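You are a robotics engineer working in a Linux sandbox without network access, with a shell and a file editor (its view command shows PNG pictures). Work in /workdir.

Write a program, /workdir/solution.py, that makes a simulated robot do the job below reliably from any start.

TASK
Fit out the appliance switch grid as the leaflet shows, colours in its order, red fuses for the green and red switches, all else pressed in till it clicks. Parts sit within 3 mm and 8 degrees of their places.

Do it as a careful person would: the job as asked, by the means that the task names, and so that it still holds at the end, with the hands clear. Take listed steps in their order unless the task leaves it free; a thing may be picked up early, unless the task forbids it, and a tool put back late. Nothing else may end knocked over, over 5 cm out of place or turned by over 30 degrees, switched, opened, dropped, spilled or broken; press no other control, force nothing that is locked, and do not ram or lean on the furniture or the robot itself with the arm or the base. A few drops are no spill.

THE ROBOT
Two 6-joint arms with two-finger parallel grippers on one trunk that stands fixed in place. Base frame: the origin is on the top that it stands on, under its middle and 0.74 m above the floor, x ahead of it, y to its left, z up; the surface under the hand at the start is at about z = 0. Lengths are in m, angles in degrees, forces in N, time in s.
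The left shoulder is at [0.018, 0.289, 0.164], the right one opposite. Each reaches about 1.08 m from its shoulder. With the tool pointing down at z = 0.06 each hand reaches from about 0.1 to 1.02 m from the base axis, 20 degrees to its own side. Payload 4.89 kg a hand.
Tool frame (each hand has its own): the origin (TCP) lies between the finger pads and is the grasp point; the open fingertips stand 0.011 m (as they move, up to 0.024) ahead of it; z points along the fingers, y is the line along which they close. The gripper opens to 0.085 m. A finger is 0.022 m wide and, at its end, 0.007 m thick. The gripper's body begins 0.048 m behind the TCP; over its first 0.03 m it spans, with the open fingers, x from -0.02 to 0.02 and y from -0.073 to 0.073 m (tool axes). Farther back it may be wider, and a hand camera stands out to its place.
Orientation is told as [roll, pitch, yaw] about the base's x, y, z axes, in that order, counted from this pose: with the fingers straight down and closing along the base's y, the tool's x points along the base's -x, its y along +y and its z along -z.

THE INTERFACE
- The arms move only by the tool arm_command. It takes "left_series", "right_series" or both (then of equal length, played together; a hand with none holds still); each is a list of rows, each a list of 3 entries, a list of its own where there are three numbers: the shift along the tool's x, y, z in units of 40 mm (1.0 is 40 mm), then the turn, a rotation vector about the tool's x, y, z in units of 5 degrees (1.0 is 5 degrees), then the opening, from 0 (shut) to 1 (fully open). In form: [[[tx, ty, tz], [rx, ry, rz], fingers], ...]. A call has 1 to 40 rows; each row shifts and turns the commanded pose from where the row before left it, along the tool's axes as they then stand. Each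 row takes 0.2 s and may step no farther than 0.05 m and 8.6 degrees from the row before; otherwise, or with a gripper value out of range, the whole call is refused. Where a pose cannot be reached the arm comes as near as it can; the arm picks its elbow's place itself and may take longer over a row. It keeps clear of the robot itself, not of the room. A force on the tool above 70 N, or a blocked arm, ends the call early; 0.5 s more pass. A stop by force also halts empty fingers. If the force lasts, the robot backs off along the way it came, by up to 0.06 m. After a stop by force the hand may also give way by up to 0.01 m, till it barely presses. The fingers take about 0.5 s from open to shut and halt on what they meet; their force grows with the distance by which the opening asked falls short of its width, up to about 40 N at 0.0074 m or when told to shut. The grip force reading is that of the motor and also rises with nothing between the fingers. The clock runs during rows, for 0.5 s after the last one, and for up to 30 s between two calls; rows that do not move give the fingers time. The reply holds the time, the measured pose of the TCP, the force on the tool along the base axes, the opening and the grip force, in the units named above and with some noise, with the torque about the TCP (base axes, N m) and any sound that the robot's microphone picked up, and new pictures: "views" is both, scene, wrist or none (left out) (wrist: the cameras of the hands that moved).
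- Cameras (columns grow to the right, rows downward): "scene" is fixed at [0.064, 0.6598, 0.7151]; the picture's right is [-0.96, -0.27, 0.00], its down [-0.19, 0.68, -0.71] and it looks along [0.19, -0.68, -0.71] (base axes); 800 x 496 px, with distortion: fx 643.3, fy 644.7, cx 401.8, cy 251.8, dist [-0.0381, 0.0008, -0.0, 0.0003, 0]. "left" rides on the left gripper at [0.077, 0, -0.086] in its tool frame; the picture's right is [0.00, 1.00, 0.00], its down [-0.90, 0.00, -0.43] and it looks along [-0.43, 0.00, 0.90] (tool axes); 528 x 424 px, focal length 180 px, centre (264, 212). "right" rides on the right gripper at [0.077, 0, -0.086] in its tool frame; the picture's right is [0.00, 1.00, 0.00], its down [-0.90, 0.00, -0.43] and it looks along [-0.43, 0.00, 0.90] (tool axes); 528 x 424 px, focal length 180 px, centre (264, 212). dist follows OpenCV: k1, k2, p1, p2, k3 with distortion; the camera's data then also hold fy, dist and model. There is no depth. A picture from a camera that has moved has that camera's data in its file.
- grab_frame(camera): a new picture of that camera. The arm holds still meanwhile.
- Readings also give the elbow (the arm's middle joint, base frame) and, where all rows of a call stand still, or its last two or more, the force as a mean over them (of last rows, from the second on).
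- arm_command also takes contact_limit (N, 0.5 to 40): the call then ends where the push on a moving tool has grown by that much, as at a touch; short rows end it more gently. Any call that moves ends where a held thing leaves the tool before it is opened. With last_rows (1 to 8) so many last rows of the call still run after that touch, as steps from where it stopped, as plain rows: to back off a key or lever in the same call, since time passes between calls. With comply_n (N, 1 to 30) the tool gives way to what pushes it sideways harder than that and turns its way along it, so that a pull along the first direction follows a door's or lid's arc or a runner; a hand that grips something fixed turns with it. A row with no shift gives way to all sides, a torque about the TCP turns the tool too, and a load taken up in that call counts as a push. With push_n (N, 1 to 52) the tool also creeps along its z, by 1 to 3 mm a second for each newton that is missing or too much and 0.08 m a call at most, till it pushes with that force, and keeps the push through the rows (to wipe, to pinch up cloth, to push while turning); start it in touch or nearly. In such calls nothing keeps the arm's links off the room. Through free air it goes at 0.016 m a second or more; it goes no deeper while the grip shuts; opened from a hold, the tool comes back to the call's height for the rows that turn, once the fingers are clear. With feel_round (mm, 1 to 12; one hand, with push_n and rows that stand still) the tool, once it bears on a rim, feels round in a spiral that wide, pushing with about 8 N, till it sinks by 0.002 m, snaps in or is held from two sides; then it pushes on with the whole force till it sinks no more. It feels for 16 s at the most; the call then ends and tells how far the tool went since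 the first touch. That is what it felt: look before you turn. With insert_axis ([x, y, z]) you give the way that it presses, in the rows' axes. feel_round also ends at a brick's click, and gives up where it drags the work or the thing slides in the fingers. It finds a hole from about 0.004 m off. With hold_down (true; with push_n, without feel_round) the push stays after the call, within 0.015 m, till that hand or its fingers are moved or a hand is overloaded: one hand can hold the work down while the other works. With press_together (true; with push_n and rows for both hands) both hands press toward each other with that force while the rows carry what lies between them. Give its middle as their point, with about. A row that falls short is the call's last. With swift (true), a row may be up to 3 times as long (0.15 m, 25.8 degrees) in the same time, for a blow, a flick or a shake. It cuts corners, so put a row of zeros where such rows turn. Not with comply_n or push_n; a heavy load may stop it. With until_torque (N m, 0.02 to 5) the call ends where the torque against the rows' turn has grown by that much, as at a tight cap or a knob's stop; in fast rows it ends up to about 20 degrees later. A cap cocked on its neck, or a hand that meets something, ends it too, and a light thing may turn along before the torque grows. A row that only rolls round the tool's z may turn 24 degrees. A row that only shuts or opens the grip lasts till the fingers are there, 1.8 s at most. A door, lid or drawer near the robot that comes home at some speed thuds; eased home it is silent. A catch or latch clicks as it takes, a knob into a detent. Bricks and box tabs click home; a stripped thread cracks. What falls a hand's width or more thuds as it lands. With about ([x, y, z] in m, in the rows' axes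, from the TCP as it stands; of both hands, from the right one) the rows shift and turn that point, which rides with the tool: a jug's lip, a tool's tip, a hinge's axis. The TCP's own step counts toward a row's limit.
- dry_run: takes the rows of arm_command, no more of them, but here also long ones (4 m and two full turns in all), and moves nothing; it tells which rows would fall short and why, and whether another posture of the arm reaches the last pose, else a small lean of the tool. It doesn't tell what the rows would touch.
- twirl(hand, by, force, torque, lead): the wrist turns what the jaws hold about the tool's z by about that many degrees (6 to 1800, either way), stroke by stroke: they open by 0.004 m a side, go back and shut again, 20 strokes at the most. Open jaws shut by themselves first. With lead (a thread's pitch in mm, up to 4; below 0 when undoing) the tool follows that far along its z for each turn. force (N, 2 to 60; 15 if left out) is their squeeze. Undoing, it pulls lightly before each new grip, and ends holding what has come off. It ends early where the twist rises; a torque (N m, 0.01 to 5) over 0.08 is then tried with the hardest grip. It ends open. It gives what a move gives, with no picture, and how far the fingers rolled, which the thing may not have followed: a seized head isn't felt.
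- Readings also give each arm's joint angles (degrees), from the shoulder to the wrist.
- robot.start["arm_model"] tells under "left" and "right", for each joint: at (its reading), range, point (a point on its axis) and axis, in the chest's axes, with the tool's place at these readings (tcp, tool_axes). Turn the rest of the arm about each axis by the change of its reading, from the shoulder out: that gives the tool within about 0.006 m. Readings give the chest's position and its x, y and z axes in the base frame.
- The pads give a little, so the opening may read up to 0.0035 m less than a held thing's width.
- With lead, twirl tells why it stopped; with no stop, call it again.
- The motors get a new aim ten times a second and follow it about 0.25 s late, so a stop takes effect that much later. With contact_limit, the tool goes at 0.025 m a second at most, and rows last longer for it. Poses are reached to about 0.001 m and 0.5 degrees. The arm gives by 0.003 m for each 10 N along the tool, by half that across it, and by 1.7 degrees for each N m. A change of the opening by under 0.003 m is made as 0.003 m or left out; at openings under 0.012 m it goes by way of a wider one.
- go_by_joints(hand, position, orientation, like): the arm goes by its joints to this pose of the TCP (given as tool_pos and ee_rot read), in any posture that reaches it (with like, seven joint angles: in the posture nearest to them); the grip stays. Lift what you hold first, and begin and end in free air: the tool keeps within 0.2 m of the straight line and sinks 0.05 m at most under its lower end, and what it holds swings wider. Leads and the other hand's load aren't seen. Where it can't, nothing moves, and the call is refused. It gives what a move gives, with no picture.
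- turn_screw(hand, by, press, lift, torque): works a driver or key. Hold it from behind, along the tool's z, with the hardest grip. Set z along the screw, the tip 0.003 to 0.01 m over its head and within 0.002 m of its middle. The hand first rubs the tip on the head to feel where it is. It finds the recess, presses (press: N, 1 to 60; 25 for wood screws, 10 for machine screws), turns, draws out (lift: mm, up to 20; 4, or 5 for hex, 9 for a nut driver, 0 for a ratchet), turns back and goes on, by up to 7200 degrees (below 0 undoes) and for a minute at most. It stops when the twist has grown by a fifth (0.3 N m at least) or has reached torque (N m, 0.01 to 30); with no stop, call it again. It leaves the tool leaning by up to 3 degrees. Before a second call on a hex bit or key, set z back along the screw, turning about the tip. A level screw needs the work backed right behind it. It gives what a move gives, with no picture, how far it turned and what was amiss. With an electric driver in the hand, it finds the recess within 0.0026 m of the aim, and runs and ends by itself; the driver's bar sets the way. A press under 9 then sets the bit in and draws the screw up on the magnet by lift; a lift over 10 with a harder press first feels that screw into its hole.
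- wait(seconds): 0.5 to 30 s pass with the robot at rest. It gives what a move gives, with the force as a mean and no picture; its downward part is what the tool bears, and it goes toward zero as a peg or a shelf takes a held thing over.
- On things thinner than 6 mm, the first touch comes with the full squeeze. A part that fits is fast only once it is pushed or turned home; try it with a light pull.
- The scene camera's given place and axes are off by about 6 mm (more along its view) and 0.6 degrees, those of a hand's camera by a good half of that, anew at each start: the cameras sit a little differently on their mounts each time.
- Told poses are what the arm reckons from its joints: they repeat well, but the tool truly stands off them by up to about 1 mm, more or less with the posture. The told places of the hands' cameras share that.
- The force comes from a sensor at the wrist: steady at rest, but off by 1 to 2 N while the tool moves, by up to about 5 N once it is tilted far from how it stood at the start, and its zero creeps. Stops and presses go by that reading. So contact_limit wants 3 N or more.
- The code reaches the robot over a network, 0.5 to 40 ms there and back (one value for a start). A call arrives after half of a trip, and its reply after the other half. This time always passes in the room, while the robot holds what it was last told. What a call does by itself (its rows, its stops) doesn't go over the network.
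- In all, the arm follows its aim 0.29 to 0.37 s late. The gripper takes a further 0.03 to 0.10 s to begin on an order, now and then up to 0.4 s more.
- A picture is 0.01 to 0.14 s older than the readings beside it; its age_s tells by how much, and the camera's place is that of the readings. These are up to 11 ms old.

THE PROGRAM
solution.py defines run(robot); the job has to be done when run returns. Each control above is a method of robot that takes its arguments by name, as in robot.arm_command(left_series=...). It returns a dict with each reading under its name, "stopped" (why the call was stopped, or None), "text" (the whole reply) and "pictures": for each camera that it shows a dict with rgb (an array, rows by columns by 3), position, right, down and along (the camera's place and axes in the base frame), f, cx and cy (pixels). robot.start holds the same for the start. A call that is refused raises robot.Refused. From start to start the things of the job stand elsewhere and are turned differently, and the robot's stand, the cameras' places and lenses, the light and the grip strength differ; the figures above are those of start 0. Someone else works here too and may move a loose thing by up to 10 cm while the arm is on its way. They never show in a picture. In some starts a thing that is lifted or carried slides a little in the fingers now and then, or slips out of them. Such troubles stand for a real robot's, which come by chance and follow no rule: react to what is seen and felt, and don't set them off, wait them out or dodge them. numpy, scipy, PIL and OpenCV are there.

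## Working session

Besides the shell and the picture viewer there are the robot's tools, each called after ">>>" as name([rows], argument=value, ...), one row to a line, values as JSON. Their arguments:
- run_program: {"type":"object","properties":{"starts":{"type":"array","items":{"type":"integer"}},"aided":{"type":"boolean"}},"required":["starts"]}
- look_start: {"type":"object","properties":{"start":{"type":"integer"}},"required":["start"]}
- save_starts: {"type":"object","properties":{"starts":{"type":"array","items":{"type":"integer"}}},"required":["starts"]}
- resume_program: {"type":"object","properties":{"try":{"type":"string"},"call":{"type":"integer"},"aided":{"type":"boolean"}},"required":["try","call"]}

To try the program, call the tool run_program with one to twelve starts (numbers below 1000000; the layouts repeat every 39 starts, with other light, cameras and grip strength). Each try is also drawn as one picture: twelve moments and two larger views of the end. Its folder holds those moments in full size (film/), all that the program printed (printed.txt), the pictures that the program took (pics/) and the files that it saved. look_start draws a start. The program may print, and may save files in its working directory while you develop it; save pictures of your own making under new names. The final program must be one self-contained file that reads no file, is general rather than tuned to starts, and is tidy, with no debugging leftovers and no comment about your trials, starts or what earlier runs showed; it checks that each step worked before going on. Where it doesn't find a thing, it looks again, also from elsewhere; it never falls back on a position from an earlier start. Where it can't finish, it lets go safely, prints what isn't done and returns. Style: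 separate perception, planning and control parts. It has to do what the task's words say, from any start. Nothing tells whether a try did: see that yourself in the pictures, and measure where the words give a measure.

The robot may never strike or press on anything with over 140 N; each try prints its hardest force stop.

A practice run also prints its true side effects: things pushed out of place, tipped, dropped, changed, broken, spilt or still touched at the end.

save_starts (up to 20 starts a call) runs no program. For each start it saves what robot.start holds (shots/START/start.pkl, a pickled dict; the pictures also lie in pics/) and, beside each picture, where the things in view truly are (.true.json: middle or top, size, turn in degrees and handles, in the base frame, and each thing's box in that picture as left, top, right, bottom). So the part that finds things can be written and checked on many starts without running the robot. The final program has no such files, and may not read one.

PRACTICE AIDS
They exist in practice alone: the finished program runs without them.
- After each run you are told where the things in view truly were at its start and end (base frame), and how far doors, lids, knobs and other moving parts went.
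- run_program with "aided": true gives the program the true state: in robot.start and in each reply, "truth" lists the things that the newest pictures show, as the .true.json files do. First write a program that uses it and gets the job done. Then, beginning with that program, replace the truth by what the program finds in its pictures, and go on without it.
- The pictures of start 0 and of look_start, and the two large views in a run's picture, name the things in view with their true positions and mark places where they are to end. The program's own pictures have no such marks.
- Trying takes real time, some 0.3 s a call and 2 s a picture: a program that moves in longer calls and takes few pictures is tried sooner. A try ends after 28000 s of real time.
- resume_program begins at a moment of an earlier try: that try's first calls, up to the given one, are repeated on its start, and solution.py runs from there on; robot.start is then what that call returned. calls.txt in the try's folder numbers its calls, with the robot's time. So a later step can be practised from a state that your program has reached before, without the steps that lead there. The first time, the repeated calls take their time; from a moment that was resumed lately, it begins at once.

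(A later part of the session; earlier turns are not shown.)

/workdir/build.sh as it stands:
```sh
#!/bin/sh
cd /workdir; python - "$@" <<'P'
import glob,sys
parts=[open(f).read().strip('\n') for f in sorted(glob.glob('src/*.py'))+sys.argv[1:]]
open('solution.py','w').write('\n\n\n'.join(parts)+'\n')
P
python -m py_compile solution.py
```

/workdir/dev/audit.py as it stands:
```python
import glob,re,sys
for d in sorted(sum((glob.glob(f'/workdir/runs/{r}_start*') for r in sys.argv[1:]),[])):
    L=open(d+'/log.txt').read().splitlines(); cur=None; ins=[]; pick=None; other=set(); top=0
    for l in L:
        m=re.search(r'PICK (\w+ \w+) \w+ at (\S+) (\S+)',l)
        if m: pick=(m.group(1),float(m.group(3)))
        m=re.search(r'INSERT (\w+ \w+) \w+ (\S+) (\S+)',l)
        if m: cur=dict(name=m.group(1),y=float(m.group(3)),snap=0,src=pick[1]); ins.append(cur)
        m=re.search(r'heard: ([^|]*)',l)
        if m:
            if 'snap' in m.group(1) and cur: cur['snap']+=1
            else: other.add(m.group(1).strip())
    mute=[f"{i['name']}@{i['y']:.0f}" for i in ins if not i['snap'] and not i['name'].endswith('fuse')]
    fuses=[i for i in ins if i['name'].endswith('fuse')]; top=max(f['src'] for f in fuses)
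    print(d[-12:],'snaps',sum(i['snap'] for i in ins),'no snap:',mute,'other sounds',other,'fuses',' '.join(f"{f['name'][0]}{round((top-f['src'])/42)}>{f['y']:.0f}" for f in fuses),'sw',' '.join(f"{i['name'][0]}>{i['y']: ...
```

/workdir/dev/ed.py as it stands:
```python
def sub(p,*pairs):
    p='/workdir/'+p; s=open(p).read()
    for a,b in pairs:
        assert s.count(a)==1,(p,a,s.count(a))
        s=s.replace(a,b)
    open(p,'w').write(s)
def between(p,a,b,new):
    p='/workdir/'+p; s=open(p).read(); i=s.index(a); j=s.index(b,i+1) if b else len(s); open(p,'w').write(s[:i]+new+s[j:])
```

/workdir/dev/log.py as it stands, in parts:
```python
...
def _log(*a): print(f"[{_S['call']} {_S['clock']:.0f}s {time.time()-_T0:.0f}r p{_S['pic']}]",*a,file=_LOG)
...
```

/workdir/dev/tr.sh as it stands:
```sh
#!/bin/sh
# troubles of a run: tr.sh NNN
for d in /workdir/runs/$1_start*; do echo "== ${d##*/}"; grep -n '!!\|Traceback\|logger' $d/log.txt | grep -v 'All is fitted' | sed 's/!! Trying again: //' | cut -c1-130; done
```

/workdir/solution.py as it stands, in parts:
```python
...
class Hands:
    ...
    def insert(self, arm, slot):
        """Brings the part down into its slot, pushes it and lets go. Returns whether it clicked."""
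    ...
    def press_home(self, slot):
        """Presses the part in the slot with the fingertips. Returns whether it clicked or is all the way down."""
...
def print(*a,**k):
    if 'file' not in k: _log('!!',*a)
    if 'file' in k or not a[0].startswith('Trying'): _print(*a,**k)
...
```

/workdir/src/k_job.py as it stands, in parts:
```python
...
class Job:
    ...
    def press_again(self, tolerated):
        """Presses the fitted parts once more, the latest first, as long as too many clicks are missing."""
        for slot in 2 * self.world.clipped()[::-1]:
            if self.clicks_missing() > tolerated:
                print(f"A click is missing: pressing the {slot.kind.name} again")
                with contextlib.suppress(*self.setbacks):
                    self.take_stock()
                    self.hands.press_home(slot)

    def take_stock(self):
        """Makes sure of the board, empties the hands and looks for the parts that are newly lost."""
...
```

```bash
cd /workdir; dev/tr.sh 035; python dev/audit.py 035; grep -n -B6 -A22 "pop" runs/035_start183/log.txt | cut -c1-160; cat runs/035_start183/printed.txt
```

```text
== 035_start183
== 035_start300
035_start183 snaps 15 no snap: [] other sounds set() fuses b1>42 r0>14 b2>-14 r3>-42 sw b>42 g>14 y>-14 r>-42
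035_start300 snaps 15 no snap: [] other sounds set() fuses b1>42 r0>14 b2>-14 r3>-42 sw b>42 g>14 y>-14 r>-42
All is fitted.
```

```bash
cd /workdir; cat > dev/fake_pop.py <<'P'
_fill=Job.fill; _FAKED=set()
def _f2(self,slot):
    _fill(self,slot)
    if slot.kind.name in('cover plate','name strip') and slot.kind.name not in _FAKED:
        _FAKED.add(slot.kind.name); self.rig.clicks-=1; _log('FAKE POP')
Job.fill=_f2
P
./build.sh dev/log.py dev/fake_pop.py
```

```text
(no output)
```

>>> run_program(starts=[301])

```text
start 301: the program ran to its end; ended at 1564 s after 838 calls; force stops 0; side effects: none; picture: runs/036_start301/film.png
truly, at the start (base frame, m): brown fuse middle [0.24, -0.157, 0.025], turned -90.0 degrees; red fuse middle [0.24, -0.115, 0.025], turned -90.0 degrees; brown fuse middle [0.24, -0.199, 0.025], turned -90.0 degrees; red fuse middle [0.24, -0.241, 0.025], turned -90.0 degrees; blue fridge switch middle [0.154, 0.23, 0.013], turned 161.0 degrees; fuse holder middle [0.299, 0.122, 0.024], turned 51.0 degrees; fuse cap middle [0.421, -0.091, 0.021], turned -87.0 degrees; green hood switch middle [0.178, 0.154, 0.018], turned -177.0 degrees; fuse holder middle [0.235, 0.233, 0.024], turned 70.0 degrees; fuse cap middle [0.182, -0.099, 0.008], turned -85.0 degrees; yellow washer switch middle [0.187, 0.292, 0.021], turned -160.0 degrees; fuse holder middle [0.154, 0.019, 0.012], turned 145.0 degrees; fuse cap middle [0.191, -0.22, 0.009], turned -66.0 degrees; red hob switch middle [0.245, 0.181, 0.034], turned -90.0 degrees; fuse holder middle [0.302, 0.288, 0.024], turned -11.0 degrees; fuse cap middle [0.331, -0.211, 0.021], turned 138.0 degrees
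truly, at the end (base frame, m): blue fridge switch middle [0.245, 0.053, 0.046], turned -90.0 degrees; fuse holder middle [0.341, 0.053, 0.043], turned -90.0 degrees; fuse cap middle [0.341, 0.053, 0.071], turned -16.0 degrees; green hood switch middle [0.245, 0.025, 0.046], turned -90.0 degrees; fuse holder middle [0.341, -0.003, 0.043], turned -90.0 degrees; fuse cap middle [0.341, -0.031, 0.071], turned -178.0 degrees; yellow washer switch middle [0.245, -0.003, 0.046], turned 90.0 degrees; fuse holder middle [0.341, -0.031, 0.043], turned 90.0 degrees; fuse cap middle [0.341, -0.003, 0.071], turned -155.0 degrees; red hob switch middle [0.245, -0.031, 0.046], turned -90.0 degrees; fuse holder middle [0.341, 0.025, 0.043], turned 90.0 degrees; fuse cap middle [0.341, 0.025, 0.071], turned -145.0 degrees; cover plate middle [0.341, 0.011, 0.056], turned -90.0 degrees; cover plate middle [0.245, 0.011, 0.056], turned -90.0 degrees; name strip middle [0.293, 0.011, 0.056], turned -90.0 degrees
te again
A click is missing: pressing the fuse holder again
A click is missing: pressing the fuse holder again
A click is missing: pressing the fuse holder again
A click is missing: pressing the fuse holder again
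A click is missing: pressing the red switch again
A click is missing: pressing the yellow switch again
A click is missing: pressing the green switch again
A click is missing: pressing the blue switch again
A click is missing: pressing the cover plate again
A click is missing: pressing the cover plate again
A click is missing: pressing the fuse holder again
A click is missing: pressing the fuse holder again
A click is missing: pressing the fuse holder again
A click is missing: pressing the fuse holder again
A click is missing: pressing the red switch again
A click is missing: pressing the yellow switch again
A click is missing: pressing the green switch again
A click is missing: pressing the blue switch again
A click is missing: pressing the name strip again
A click is missing: pressing the fuse cap again
A click is missing: pressing the fuse cap again
A click is missing: pressing the fuse cap again
A click is missing: pressing the fuse cap again
A click is missing: pressing the cover plate again
A click is missing: pressing the cover plate again
A click is missing: pressing the fuse holder again
A click is missing: pressing the fuse holder again
A click is missing: pressing the fuse holder again
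A click is missing: pressing the fuse holder again
A click is missing: pressing the red switch again
A click is missing: pressing the yellow switch again
A click is missing: pressing the green switch again
A click is missing: pressing the blue switch again
A click is missing: pressing the name strip again
A click is missing: pressing the fuse cap again
A click is missing: pressing the fuse cap again
A click is missing: pressing the fuse cap again
A click is missing: pressing the fuse cap again
A click is missing: pressing the cover plate again
A click is missing: pressing the cover plate again
A click is missing: pressing the fuse holder again
A click is missing: pressing the fuse holder again
A click is missing: pressing the fuse holder again
A click is missing: pressing the fuse holder again
A click is missing: pressing the red switch again
A click is missing: pressing the yellow switch again
A click is missing: pressing the green switch again
A click is missing: pressing the blue switch again
All is in place, but 2 of the parts may not have clicked in.
```

```bash
cd /workdir; grep -n 'FAKE\|A click\|pressed\|push 50\|heard: [^s]' runs/036_start301/log.txt | sed -n '/FAKE/,$p' | cut -c1-120 | awk 'NR<=75'
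```

```text
191:[399 785s 1013r p122] FAKE POP
211:[423 829s 1071r p127]   push 50 {'till_click': True} went 1.0 0.5 -1.3 -0.2 0.0 -0.1 F -1 0 2 z 84.0 84.0
212:[425 832s 1074r p128]   pressed True
213:[425 832s 1074r p128] !! A click is missing: pressing the cover plate again
217:[432 843s 1093r p128]   push 50 {'till_click': False} went 1.5 -0.2 -0.9 -0.2 0.0 0.1 F -0 0 2 z 83.4 83.9
218:[434 846s 1095r p129]   pressed True
219:[434 846s 1095r p129] !! A click is missing: pressing the cover plate again
223:[443 862s 1120r p130]   push 50 {'till_click': False} went 1.6 -0.3 -0.9 -0.1 0.2 -0.0 F -0 1 6 z 83.6 84.0
224:[445 865s 1124r p131]   pressed True
225:[445 865s 1124r p131] !! A click is missing: pressing the fuse holder again
227:[445 865s 1124r p131] !! A click is missing: pressing the fuse holder again
229:[445 865s 1124r p131] !! A click is missing: pressing the fuse holder again
231:[445 865s 1124r p131] !! A click is missing: pressing the fuse holder again
233:[445 865s 1124r p131] !! A click is missing: pressing the red switch again
235:[445 865s 1124r p131] !! A click is missing: pressing the yellow switch again
237:[445 865s 1124r p131] !! A click is missing: pressing the green switch again
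239:[445 865s 1124r p131] !! A click is missing: pressing the blue switch again
241:[445 865s 1124r p131] !! A click is missing: pressing the cover plate again
246:[454 879s 1145r p132]   push 50 {'till_click': False} went 0.8 -0.2 -0.4 -0.1 -0.0 -0.0 F -0 0 2 z 83.7 83.9
247:[456 881s 1148r p133]   pressed True
248:[456 881s 1148r p133] !! A click is missing: pressing the cover plate again
253:[465 896s 1168r p134]   push 50 {'till_click': False} went 1.0 -0.5 -0.6 0.0 -0.1 0.1 F -0 0 3 z 83.6 84.2
254:[467 898s 1172r p135]   pressed True
255:[467 898s 1172r p135] !! A click is missing: pressing the fuse holder again
257:[467 898s 1172r p135] !! A click is missing: pressing the fuse holder again
259:[467 898s 1172r p135] !! A click is missing: pressing the fuse holder again
261:[467 898s 1172r p135] !! A click is missing: pressing the fuse holder again
263:[467 898s 1172r p135] !! A click is missing: pressing the red switch again
265:[467 898s 1172r p135] !! A click is missing: pressing the yellow switch again
267:[467 898s 1172r p135] !! A click is missing: pressing the green switch again
269:[467 898s 1172r p135] !! A click is missing: pressing the blue switch again
419:[692 1332s 1761r p199] FAKE POP
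420:[692 1332s 1761r p199] !! A click is missing: pressing the name strip again
424:[699 1345s 1789r p199]   push 50 {'till_click': False} went 0.0 0.2 -0.2 0.1 -0.2 0.1 F -2 -2 4 z 93.2 93.4
425:[700 1346s 1791r p200]   pressed True
426:[700 1346s 1791r p200] !! A click is missing: pressing the fuse cap again
431:[709 1361s 1817r p201]   push 50 {'till_click': False} went -0.3 0.3 -0.7 0.2 -0.5 -0.0 F -2 -1 5 z 103.7 104.4
432:[710 1362s 1820r p202]   pressed True
433:[710 1362s 1820r p202] !! A click is missing: pressing the fuse cap again
438:[719 1376s 1846r p203]   push 50 {'till_click': False} went 0.2 0.4 -0.8 -0.0 -0.3 0.0 F -2 -1 8 z 103.7 104.2
439:[720 1378s 1849r p204]   pressed True
440:[720 1378s 1849r p204] !! A click is missing: pressing the fuse cap again
445:[729 1392s 1875r p205]   push 50 {'till_click': False} went 0.5 0.5 -1.4 0.0 -0.2 0.0 F -3 -2 7 z 103.8 104.4
446:[730 1394s 1878r p206]   pressed True
447:[730 1394s 1878r p206] !! A click is missing: pressing the fuse cap again
452:[739 1408s 1906r p207]   push 50 {'till_click': False} went 0.1 0.7 -1.0 0.1 -0.4 0.0 F -0 -1 6 z 103.9 104.6
453:[740 1409s 1909r p208]   pressed True
454:[740 1409s 1909r p208] !! A click is missing: pressing the cover plate again
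459:[749 1424s 1932r p209]   push 50 {'till_click': False} went 1.0 0.0 -0.4 0.2 -0.1 0.0 F -2 -0 2 z 84.1 84.1
460:[751 1426s 1936r p210]   pressed True
461:[751 1426s 1936r p210] !! A click is missing: pressing the cover plate again
466:[760 1442s 1961r p211]   push 50 {'till_click': False} went 1.3 0.5 -0.8 0.1 -0.2 -0.0 F -2 1 3 z 83.6 84.3
467:[762 1444s 1964r p212]   pressed True
468:[762 1444s 1964r p212] !! A click is missing: pressing the fuse holder again
470:[762 1444s 1964r p212] !! A click is missing: pressing the fuse holder again
472:[762 1444s 1964r p212] !! A click is missing: pressing the fuse holder again
474:[762 1444s 1964r p212] !! A click is missing: pressing the fuse holder again
476:[762 1444s 1964r p212] !! A click is missing: pressing the red switch again
478:[762 1444s 1964r p212] !! A click is missing: pressing the yellow switch again
480:[762 1444s 1964r p212] !! A click is missing: pressing the green switch again
482:[762 1444s 1964r p212] !! A click is missing: pressing the blue switch again
484:[762 1444s 1964r p212] !! A click is missing: pressing the name strip again
489:[771 1459s 1991r p213]   push 50 {'till_click': False} went 0.2 0.1 -1.1 -0.1 -0.1 -0.0 F -2 -1 4 z 93.2 93.4
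490:[772 1461s 1994r p214]   pressed True
491:[772 1461s 1994r p214] !! A click is missing: pressing the fuse cap again
496:[781 1475s 2022r p215]   push 50 {'till_click': False} went 0.5 0.4 -0.9 -0.0 -0.4 0.0 F 0 -1 7 z 103.5 104.2
497:[782 1476s 2025r p216]   pressed True
498:[782 1476s 2025r p216] !! A click is missing: pressing the fuse cap again
503:[791 1490s 2052r p217]   push 50 {'till_click': False} went 0.3 0.1 -1.1 -0.1 -0.1 -0.2 F -1 -1 7 z 103.7 104.3
504:[792 1492s 2055r p218]   pressed True
505:[792 1492s 2055r p218] !! A click is missing: pressing the fuse cap again
510:[801 1506s 2083r p219]   push 50 {'till_click': False} went 0.2 -0.2 -0.8 0.1 -0.7 0.2 F -1 -1 6 z 103.7 104.4
511:[802 1508s 2086r p220]   pressed True
512:[802 1508s 2086r p220] !! A click is missing: pressing the fuse cap again
517:[811 1522s 2112r p221]   push 50 {'till_click': False} went 0.4 0.1 -1.2 -0.1 -0.2 -0.0 F -2 -2 7 z 103.6 104.2
```

View /workdir/runs/036_start301/film.png

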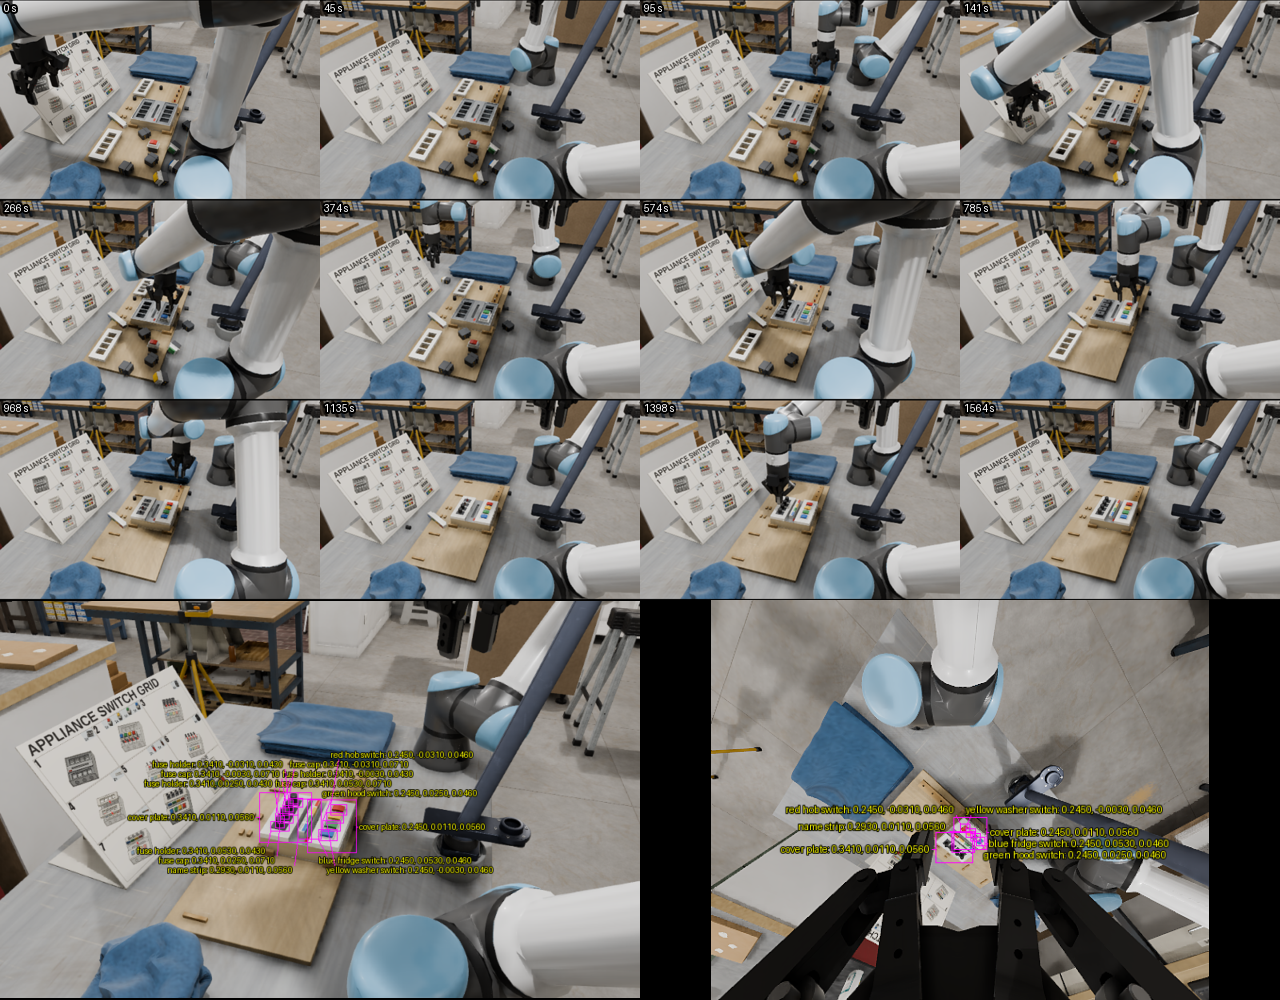

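```bash
cd /workdir; python - <<'P'
import sys; sys.path.insert(0,'dev')
from ed import sub
sub('src/k_job.py',
('''        """Presses the fitted parts once more, the latest first, as long as too many clicks are missing."""''',
 '''        """Presses the fitted parts that lie open once more, the latest first, while too many clicks are missing."""'''),
('''                print(f"A click is missing: pressing the {slot.kind.name} again")
                with contextlib.suppress(*self.setbacks):
                    self.take_stock()
                    self.hands.press_home(slot)
''','''                with contextlib.suppress(*self.setbacks):
                    self.take_stock()
                    self.hands.press_home(slot)
                    print(f"A click was missing: pressed the {slot.kind.name} again")
'''))
P
./build.sh; awk 'length>120' solution.py; head -5 runs/036_start301/calls.txt; grep -c snap runs/036_start301/calls.txt; ls runs/036_start301; cat src/a_head.py src/b_robot.py src/c_solids.py src/c_z_kit.py | sed -n '26,$p'
```

```text
1 2.1 s arm_command
2 3.4 s arm_command
3 3.5 s dry_run
4 7.5 s arm_command
5 7.6 s dry_run
0
calls.txt
events.pkl
film
film.png
log.txt
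pics
printed.txt
solution.py
views.pkl
# ----------------------------------------------------------------------------
# Geometry: poses are 4 x 4 matrices, lengths are metres, angles are degrees
# ----------------------------------------------------------------------------

MM = 0.001
X, Y, Z = np.eye(3)
TOOL_DOWN = np.diag([-1.0, 1.0, -1.0])


def pose(position=(0, 0, 0), rotation=np.eye(3)):
    """One pose, or a stack of them if positions or rotations are stacked."""
    stack = np.broadcast_shapes(np.shape(position)[:-1], np.shape(rotation)[:-2])
    result = np.tile(np.eye(4), stack + (1, 1))
    result[..., :3, 3], result[..., :3, :3] = position, rotation
    return result


def turn(axis, degrees):
    return Rotation.from_rotvec(np.asarray(axis, float) * math.radians(degrees)).as_matrix()


def inverse(T):
    return np.linalg.inv(T)


def apply(T, points):
    """Points moved by one pose, or by each of a stack of poses."""
    place = T[..., None, :3, 3] if T.ndim > 2 else T[:3, 3]
    return np.asarray(points) @ np.swapaxes(T[..., :3, :3], -1, -2) + place


def shifted(T, offset):
    result = T.copy()
    result[..., :3, 3] += offset
    return result


def dot(a, b):
    return (a * b).sum(axis=-1)


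def unit(v):
    return v / np.maximum(np.linalg.norm(v, axis=-1, keepdims=True), 1e-12)


def yaw_of(T):
    return math.degrees(math.atan2(T[1, 0], T[0, 0]))


def levelled(T):
    """The nearest pose of something that stands flat on the table."""
    return pose((T[0, 3], T[1, 3], 0), turn(Z, yaw_of(T)))


def difference(A, B):
    """Distance and angle between two poses."""
    cosine = (np.trace(A[:3, :3].T @ B[:3, :3]) - 1) / 2
    return np.linalg.norm(A[:3, 3] - B[:3, 3]), math.degrees(math.acos(np.clip(cosine, -1, 1)))


def near(A, B, distance, angle):
    return bool(np.all(np.less(difference(A, B), (distance, angle))))


def most_like(poses, T):
    """Of a stack of poses, the one that is turned most like T."""
    return poses[(poses[:, :3, :3] * T[:3, :3]).sum(axis=(1, 2)).argmax()]


def blend(A, B, count):
    """Poses on the straight way from A to B, without A and with B."""
    spin = Rotation.from_matrix(B[:3, :3] @ A[:3, :3].T).as_rotvec()
    share = np.arange(1, count + 1)[:, None] / count
    return pose(A[:3, 3] + share * (B[:3, 3] - A[:3, 3]), Rotation.from_rotvec(share * spin).as_matrix() @ A[:3, :3])


def grid(*spans):
    """All points of a grid; each span is a list of values."""
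    return np.stack(np.meshgrid(*spans, indexing="ij"), axis=-1)


def tool_axes(yaw=0.0, pitch=0.0, roll=0.0):
    return turn(Z, yaw) @ turn(Y, pitch) @ turn(X, roll) @ TOOL_DOWN


# ----------------------------------------------------------------------------
# The robot's build: kinematics, and balls that fill out its links and hands
# ----------------------------------------------------------------------------

SIDES = ("left", "right")
MIRROR = {"left": np.array([1.0, 1.0, 1.0]), "right": np.array([1.0, -1.0, 1.0])}
SHOULDER = np.array([0.06, 0.42, 0.164])
UPPER_ARM, FOREARM, WRIST_OFFSET, WRIST_LINK, TOOL_LENGTH = 0.425, 0.392, 0.134, 0.1, 0.242
JOINT_RANGE = np.array([[-70, 85], [-88, 100], [12, 161], [-60, 265], [18, 162], [-170, 170]])
PARKED = np.array([45.0, -40.0, 90.0, 50.0, 90.0, 0.0])
FULL_GAP = 0.085
CAMERA_PLACE = np.array([0.077, 0.0, -0.086])
CAMERA_MOUNT = pose(CAMERA_PLACE, turn(Y, -25.5) @ turn(Z, 90))

# Per link: its radius and the number of balls along it.
LINK_BALLS = ((0.075, 2), (0.06, 3), (0.06, 4), (0.05, 11), (0.06, 4),
              (0.042, 12), (0.042, 5), (0.042, 5), (0.042, 6))
LINK_OF_BALL = np.repeat(np.arange(len(LINK_BALLS)), [count for _, count in LINK_BALLS])
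LINK_RADII = np.array([radius for radius, _ in LINK_BALLS])[LINK_OF_BALL]
PEDESTAL, UPPER_LINK, FOREARM_LINK, FLANGE = 0, 3, 5, 8
# The mast between the arms: its foot, the bar on that, and the pole.
MAST = np.array([(0, 0, 0.02, 0.05)] + [(x, 0, 0.09, 0.027) for x in np.linspace(-0.09, 0.045, 7)]
                + [(-0.007 - 0.24 * rise, 0, 0.11 + rise, 0.021) for rise in np.linspace(0, 0.75, 30)])


def fingertip(gap):
    """How far the fingertips stand ahead of the TCP at this opening."""
    return math.sqrt(0.0571 ** 2 - (gap / 2 - 0.005) ** 2) - 0.032


def forward(side, joints):
    """Tool poses and the centres of the link balls for rows of joint angles."""
    q1, q2, q3, q4, q5, q6 = np.radians(np.atleast_2d(joints).T)[..., None]
    out = np.cos(q1) * X - np.sin(q1) * Y
    across = np.cross(out, Z)
    shoulder = SHOULDER + 0 * out
    elbow = shoulder + UPPER_ARM * (np.sin(q2) * out + np.cos(q2) * Z)
    wrist1 = elbow + FOREARM * (np.sin(q2 + q3) * out + np.cos(q2 + q3) * Z)
    wrist2 = wrist1 + WRIST_OFFSET * across
    link = np.cos(q2 + q3 - q4) * out - np.sin(q2 + q3 - q4) * Z
    wrist3 = wrist2 + WRIST_LINK * link
    ahead = np.sin(q5) * np.cross(link, across) + np.cos(q5) * across
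    x_axis = np.sin(q6) * np.cross(ahead, link) - np.cos(q6) * link
    flip = MIRROR[side]
    tools = np.tile(np.eye(4), (len(out), 1, 1))
    tools[:, :3, 0], tools[:, :3, 2] = x_axis * flip, ahead * flip
    tools[:, :3, 1] = np.cross(tools[:, :3, 2], tools[:, :3, 0])
    tools[:, :3, 3] = (wrist3 + TOOL_LENGTH * ahead) * flip
    ends = ((shoulder - 0.13 * Z, shoulder - 0.1 * Z), (shoulder - 0.06 * Z, shoulder + 0.02 * Z),
            (shoulder + 0.04 * across, shoulder + 0.16 * across),
            (shoulder + 0.138 * across, elbow + 0.138 * across), (elbow + 0.02 * across, elbow + 0.16 * across),
            (elbow + 0.007 * across, wrist1 + 0.007 * across), (wrist1 - 0.013 * across, wrist2),
            (wrist2 - 0.028 * link, wrist3), (wrist3 - 0.028 * ahead, wrist3 + 0.14 * ahead))
    balls = [np.linspace(a, b, count, axis=1) for (a, b), (_, count) in zip(ends, LINK_BALLS)]
    return tools, np.concatenate(balls, axis=1) * flip


def joints_for(side, tools):
    """Joint angles for tool poses, with the elbow up; NaN where there are none."""
    tools = np.reshape(tools, (-1, 4, 4))
    x_axis, ahead, place = (tools[:, :3, column] * MIRROR[side] for column in (0, 2, 3))
    wrist = place - TOOL_LENGTH * ahead - SHOULDER
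    radius = np.hypot(wrist[:, 0], wrist[:, 1])
    with np.errstate(invalid="ignore"):
        q1 = np.arctan2(-wrist[:, 1], wrist[:, 0]) - np.arcsin(WRIST_OFFSET / radius)
        out = np.outer(np.cos(q1), X) - np.outer(np.sin(q1), Y)
        q5 = np.arccos(dot(ahead, np.cross(out, Z)))
        slope = np.arctan2(-dot(ahead, out), -ahead[:, 2])
        link = np.cos(slope)[:, None] * out - np.outer(np.sin(slope), Z)
        reach, height = dot(wrist - WRIST_LINK * link, out), wrist[:, 2] - WRIST_LINK * link[:, 2]
        q3 = np.arccos((reach ** 2 + height ** 2 - UPPER_ARM ** 2 - FOREARM ** 2) / (2 * UPPER_ARM * FOREARM))
    q2 = np.arctan2(reach, height) - np.arctan2(FOREARM * np.sin(q3), UPPER_ARM + FOREARM * np.cos(q3))
    q6 = np.arctan2(dot(x_axis, np.cross(ahead, link)), -dot(x_axis, link))
    return np.degrees(np.stack([q1, q2, q3, q2 + q3 - slope, q5, q6], axis=1))


def comfortable(joints):
    """Whether postures keep off the joints' limits and off the singular postures."""
    _, q2, q3, q4, _, _ = np.radians(joints.T)
    reach = UPPER_ARM * np.sin(q2) + FOREARM * np.sin(q2 + q3) + WRIST_LINK * np.cos(q2 + q3 - q4)
    return np.all((joints > JOINT_RANGE[:, 0]) & (joints < JOINT_RANGE[:, 1]), axis=1) & (reach > 0.07)


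@functools.lru_cache(maxsize=None)
def hand_balls(gap_mm):
    """Rows of x, y, z and radius in the tool's frame; the last two are the camera and its stalk."""
    inner, tip = gap_mm / 2, fingertip(gap_mm * MM) / MM
    crank = math.asin((42.5 - inner) / 57.1) - 0.12
    knuckle, heel = (inner + 7.5, tip - 44.5), (inner + 25.5, tip - 51)
    driver = (30.6 + 31.7 * math.cos(crank), -83.5 + 31.7 * math.sin(crank))
    half = [(x, inner + y, tip - 1, 1.0) for x in (-10, 10) for y in (1, 6)]
    for back, radius, count in ((3.5, 3.5, 4), (8.5, 3.8, 4), (14, 4.4, 4), (20, 5.2, 3), (27, 6, 3), (34, 7, 2)):
        half += [(x, inner + radius, tip - back, radius) for x in np.linspace(radius - 11, 11 - radius, count)]
    for start, end, width, count in ((knuckle, heel, 7, 2), (heel, driver, 7, 2), (driver, (30, -83), 7, 2),
                                     (knuckle, (13, -77), 13, 3)):
        for y, z in np.linspace(start, end, 5):
            half += [(x, y, z, 7.5) for x in np.linspace(-width, width, count)]
    half += [(0, 18, -70, 20), (14, 18, -88, 22), (-14, 18, -88, 22), (-40, 7, -94, 15), (-40, 7, -114, 15)]
    middle = [(-8, 0, -66, 19), (8, 0, -66, 19), (52, 0, -108, 16), (82, 0, -96, 23)]
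    return np.vstack([half, np.array(half) * (1, -1, 1, 1), middle]) * MM


def other_side(side):
    return SIDES[side == "left"]


def placed(T, balls):
    return np.column_stack([apply(T, balls[:, :3]), balls[:, 3]])


# ----------------------------------------------------------------------------
# Shapes: things are put together from convex solids, measured in millimetres
# ----------------------------------------------------------------------------

GROUND, DARK, HOLE, WHITE, METAL, WOOD, BRASS, SLEEVE, BROWN, BLUE, GREEN, YELLOW, RED = range(13)
COLOUR_NAMES = {BLUE: "blue", GREEN: "green", YELLOW: "yellow", RED: "red", BROWN: "brown"}


@dataclass
class Solid:
    """What lies between two polygons. A round solid has no edges between its sides."""
    rims: np.ndarray
    material: int
    round: bool = False

    def moved(self, T):
        return Solid(apply(T, self.rims), self.material, self.round)

    def planes(self):
        """Outward normal and offset of each side, of the bottom and of the top."""
        lower, upper = self.rims
        sides = unit(np.cross(np.roll(lower, -1, axis=0) - lower, upper - lower))
        up = unit(np.cross(lower[1] - lower[0], lower[2] - lower[1]))
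        normals = np.vstack([sides, -up, up])
        return np.column_stack([normals, -dot(normals, np.vstack([lower, lower[0], upper[0]]))])

    def edges(self):
        """The ends of each edge, the two faces that meet there, and whether they meet smoothly."""
        count = len(self.rims[0])
        for side in range(count):
            yield self.rims[:, side], (side, (side - 1) % count), self.round
            for level in (0, 1):
                yield self.rims[level, [side, (side + 1) % count]], (side, count + level), False


def loft(lower, upper, heights, material, round=False):
    rims = [np.column_stack([outline, np.full(len(outline), z)]) for outline, z in zip((lower, upper), heights)]
    return Solid(np.array(rims) * MM, material, round)


def block(xs, ys, zs, material, chamfer=0.0):
    """A block from ranges; a single number is a width about zero. The chamfer narrows its foot."""
    (x0, x1), (y0, y1) = (sorted(span) if np.ndim(span) else (-span / 2, span / 2) for span in (xs, ys))
    upper = np.array([(x0, y0), (x1, y0), (x1, y1), (x0, y1)], float)
    return loft(upper - chamfer * np.sign(upper - upper.mean(axis=0)), upper, zs, material)


def cylinder(diameter, zs, material, sides=16):
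    angles = np.linspace(0, 2 * math.pi, sides, endpoint=False)
    outline = np.column_stack([np.cos(angles), np.sin(angles)]) * diameter / (1 + math.cos(math.pi / sides))
    return loft(outline, outline, zs, material, round=True)


def moved(solids, T):
    return [solid.moved(T) for solid in solids]


def bounds(solids):
    """The pose and the half sizes of the upright block that holds the solids."""
    corners = np.vstack([solid.rims.reshape(-1, 3) for solid in solids])
    return pose((corners.min(axis=0) + corners.max(axis=0)) / 2), np.ptp(corners, axis=0) / 2


class Shape:
    """Solids made ready for casting rays, with points spread along their edges."""

    def __init__(self, solids, spacing=2.5 * MM):
        self.solids = solids
        planes = [solid.planes() for solid in solids]
        counts = [len(own) for own in planes]
        self.planes, self.first_plane = np.float32(np.vstack(planes)), np.cumsum([0] + counts[:-1])
        for index, (solid, own) in enumerate(zip(solids, planes)):
            own[:-2 * solid.round] = index + 2
        materials = np.repeat([solid.material for solid in solids], counts)
        surfaces = np.column_stack([np.round(np.vstack(planes), 5) + 0.0, materials])
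        self.surfaces = np.append(np.unique(surfaces, axis=0, return_inverse=True)[1], -1)
        self.materials = np.append(materials, GROUND)
        samples = []
        for solid, first in zip(solids, self.first_plane):
            for (start, end), faces, smooth in solid.edges():
                count = math.ceil(np.linalg.norm(end - start) / spacing)
                step = (end - start) / count
                samples += [(start + (k + 0.5) * step, step, first + faces, smooth) for k in range(count)]
        self.points, self.steps, self.faces, self.smooth = map(np.array, zip(*samples))

    def cast(self, origins, rays):
        """How many ray lengths away the shape is met, and on which plane; -1 where it is missed."""
        origins, rays = np.float32(origins).T, np.float32(rays).T
        depth, plane = np.full(rays.shape[1], np.inf, np.float32), np.full(rays.shape[1], -1)
        for first, planes in zip(self.first_plane, np.split(self.planes, self.first_plane[1:])):
            slopes = planes[:, :3] @ rays + np.float32(1e-12)
            crossings = (planes[:, :3] @ origins + planes[:, 3:]) / -slopes
            beyond = np.copysign(np.float32(np.inf), slopes)
            entries = np.minimum(crossings, -beyond)
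            entry, leave = entries.max(axis=0), np.maximum(crossings, -beyond).min(axis=0)
            hit = np.flatnonzero((entry > 0) & (entry <= leave) & (entry < depth))
            depth[hit], plane[hit] = entry[hit], first + entries[:, hit].argmax(axis=0)
        return depth, plane
# ----------------------------------------------------------------------------
# The kit. Each part is modelled about its middle, turned as it sits in the box
# ----------------------------------------------------------------------------

SIGNS = (-1, 1)
COLUMNS = (42, 14, -14, -42)
SWITCH_ROW, FUSE_ROW = -48, 48
RACK_HOLES = (-125, -167, -209, -251)
BOARD_TOP, DECK, RIM = 12, 48, 51


def lowered(solids, by):
    return moved(solids, pose(-by * MM * Z))


def module_solids(head):
    body = [block(32, 23.2, (0, 3), DARK, chamfer=1.5), block(32, 23.2, (3, 24), DARK)]
    return body + [block(40, 26, (24, 26.8), head), block(30, 21.6, (26.8, 38), head)]


def switch_solids(colour):
    roof = np.array([(-12, 38), (12, 38), (12, 42.4), (0, 44), (-12, 42.4)])
    rocker = loft(roof, roof, (-8.7, 8.7), colour).moved(pose(rotation=turn(X, 90)))
    return lowered(module_solids(WHITE) + [rocker], 22)


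def holder_solids():
    screws = [cylinder(5.5, (-16.2, 16.2), BRASS, 6).moved(pose((0, side * 5 * MM, 11 * MM), turn(Y, 90)))
              for side in SIGNS]
    return lowered(module_solids(DARK) + screws + [cylinder(7.8, (38, 38.1), HOLE, 10)], 19)


def plate_solids():
    borders = [73] + [column + side * 11.5 for column in COLUMNS for side in (1, -1)] + [-73]
    return ([block(58.2, span, (-5, 5), WHITE) for span in zip(borders[::2], borders[1::2])]
            + [block((side * 15.5, side * 29.1), 146, (-5, 5), WHITE) for side in SIGNS])


def fuse_solids():
    return [cylinder(6.3, (-6, 6), SLEEVE, 10)] + [cylinder(6.3, span, METAL, 10) for span in ((-12.4, -6), (6, 12.4))]


def cap_solids():
    return [cylinder(15.8, (-8.7, 8.7), DARK), cylinder(8, (-8.8, -8.7), HOLE, 10)]


def strip_solids(colours):
    solids = [block(14, 112, (-5, 13), WHITE), block(7, 90, (-13, -5), WHITE)]
    for column, colour in zip(COLUMNS, colours):
        span = (column - 12, column + 12)
        solids += [block((-6.1, -0.5), span, (13, 13.1), colour), block((-7.1, -7), span, (5.2, 12.1), colour)]
    return solids


def box_solids():
    """The box, about the point on the table under its middle."""
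    solids = [block(156, 146, (BOARD_TOP, DECK), METAL), block(42.7, 146, (DECK, RIM), METAL),
              block(10, 92, (RIM, RIM + 0.1), HOLE), block((-16, -9), (47, 63), (RIM, RIM + 0.1), RED)]
    for side in SIGNS:
        solids += [block(156, (side * 69.5, side * 73), (DECK, RIM), METAL),
                   block((side * 74.5, side * 78), 146, (DECK, RIM), METAL)]
    return solids + [block((row - 16.7, row + 16.7), (column - 12.2, column + 12.2), (DECK, DECK + 0.1), HOLE)
                     for row in (SWITCH_ROW, FUSE_ROW) for column in COLUMNS]


def board_solids():
    """The board that holds the box: the fuse rack, corner stops, the strip's cradle and the plates' battens."""
    solids = [block((-90, 170), 560, (0, BOARD_TOP), WOOD), block((-65, -35), (-266, -110), (BOARD_TOP, 22), WOOD)]
    for a, b in itertools.product(SIGNS, SIGNS):
        solids += [block((a * 79, a * 87), (b * 44, b * 81.5), (BOARD_TOP, 26), WOOD),
                   block((a * 49, a * 79), (b * 73.5, b * 81.5), (BOARD_TOP, 26), WOOD),
                   block((130 + a * 5, 130 + a * 13), (b * 23, b * 37), (BOARD_TOP, 21), WOOD),
                   block((98, 142), (a * 200 + b * 59, a * 200 + b * 67), (BOARD_TOP, 19), WOOD)]
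    return solids + [block((-53.5, -46.5), (y - 3.5, y + 3.5), (22, 22.1), HOLE) for y in RACK_HOLES]


CARD = pose(MM * Z, turn(Y, -62))
CARD_SIZE = (300, 420)


def leaflet_solids():
    """The leaflet's card, about the middle of its foot, leaning away along x."""
    return moved([block((0, CARD_SIZE[0]), CARD_SIZE[1], (-1, 0), WHITE)], CARD)


def finger_solids(gap):
    """The last part of both fingers, in the tool's frame."""
    inner, tip = gap / MM / 2, fingertip(gap) / MM
    return [block(22, (side * inner, side * (inner + thick)), (tip - 50, tip - back), DARK)
            for side in SIGNS for thick, back in ((7, 0), (12, 18))]
```

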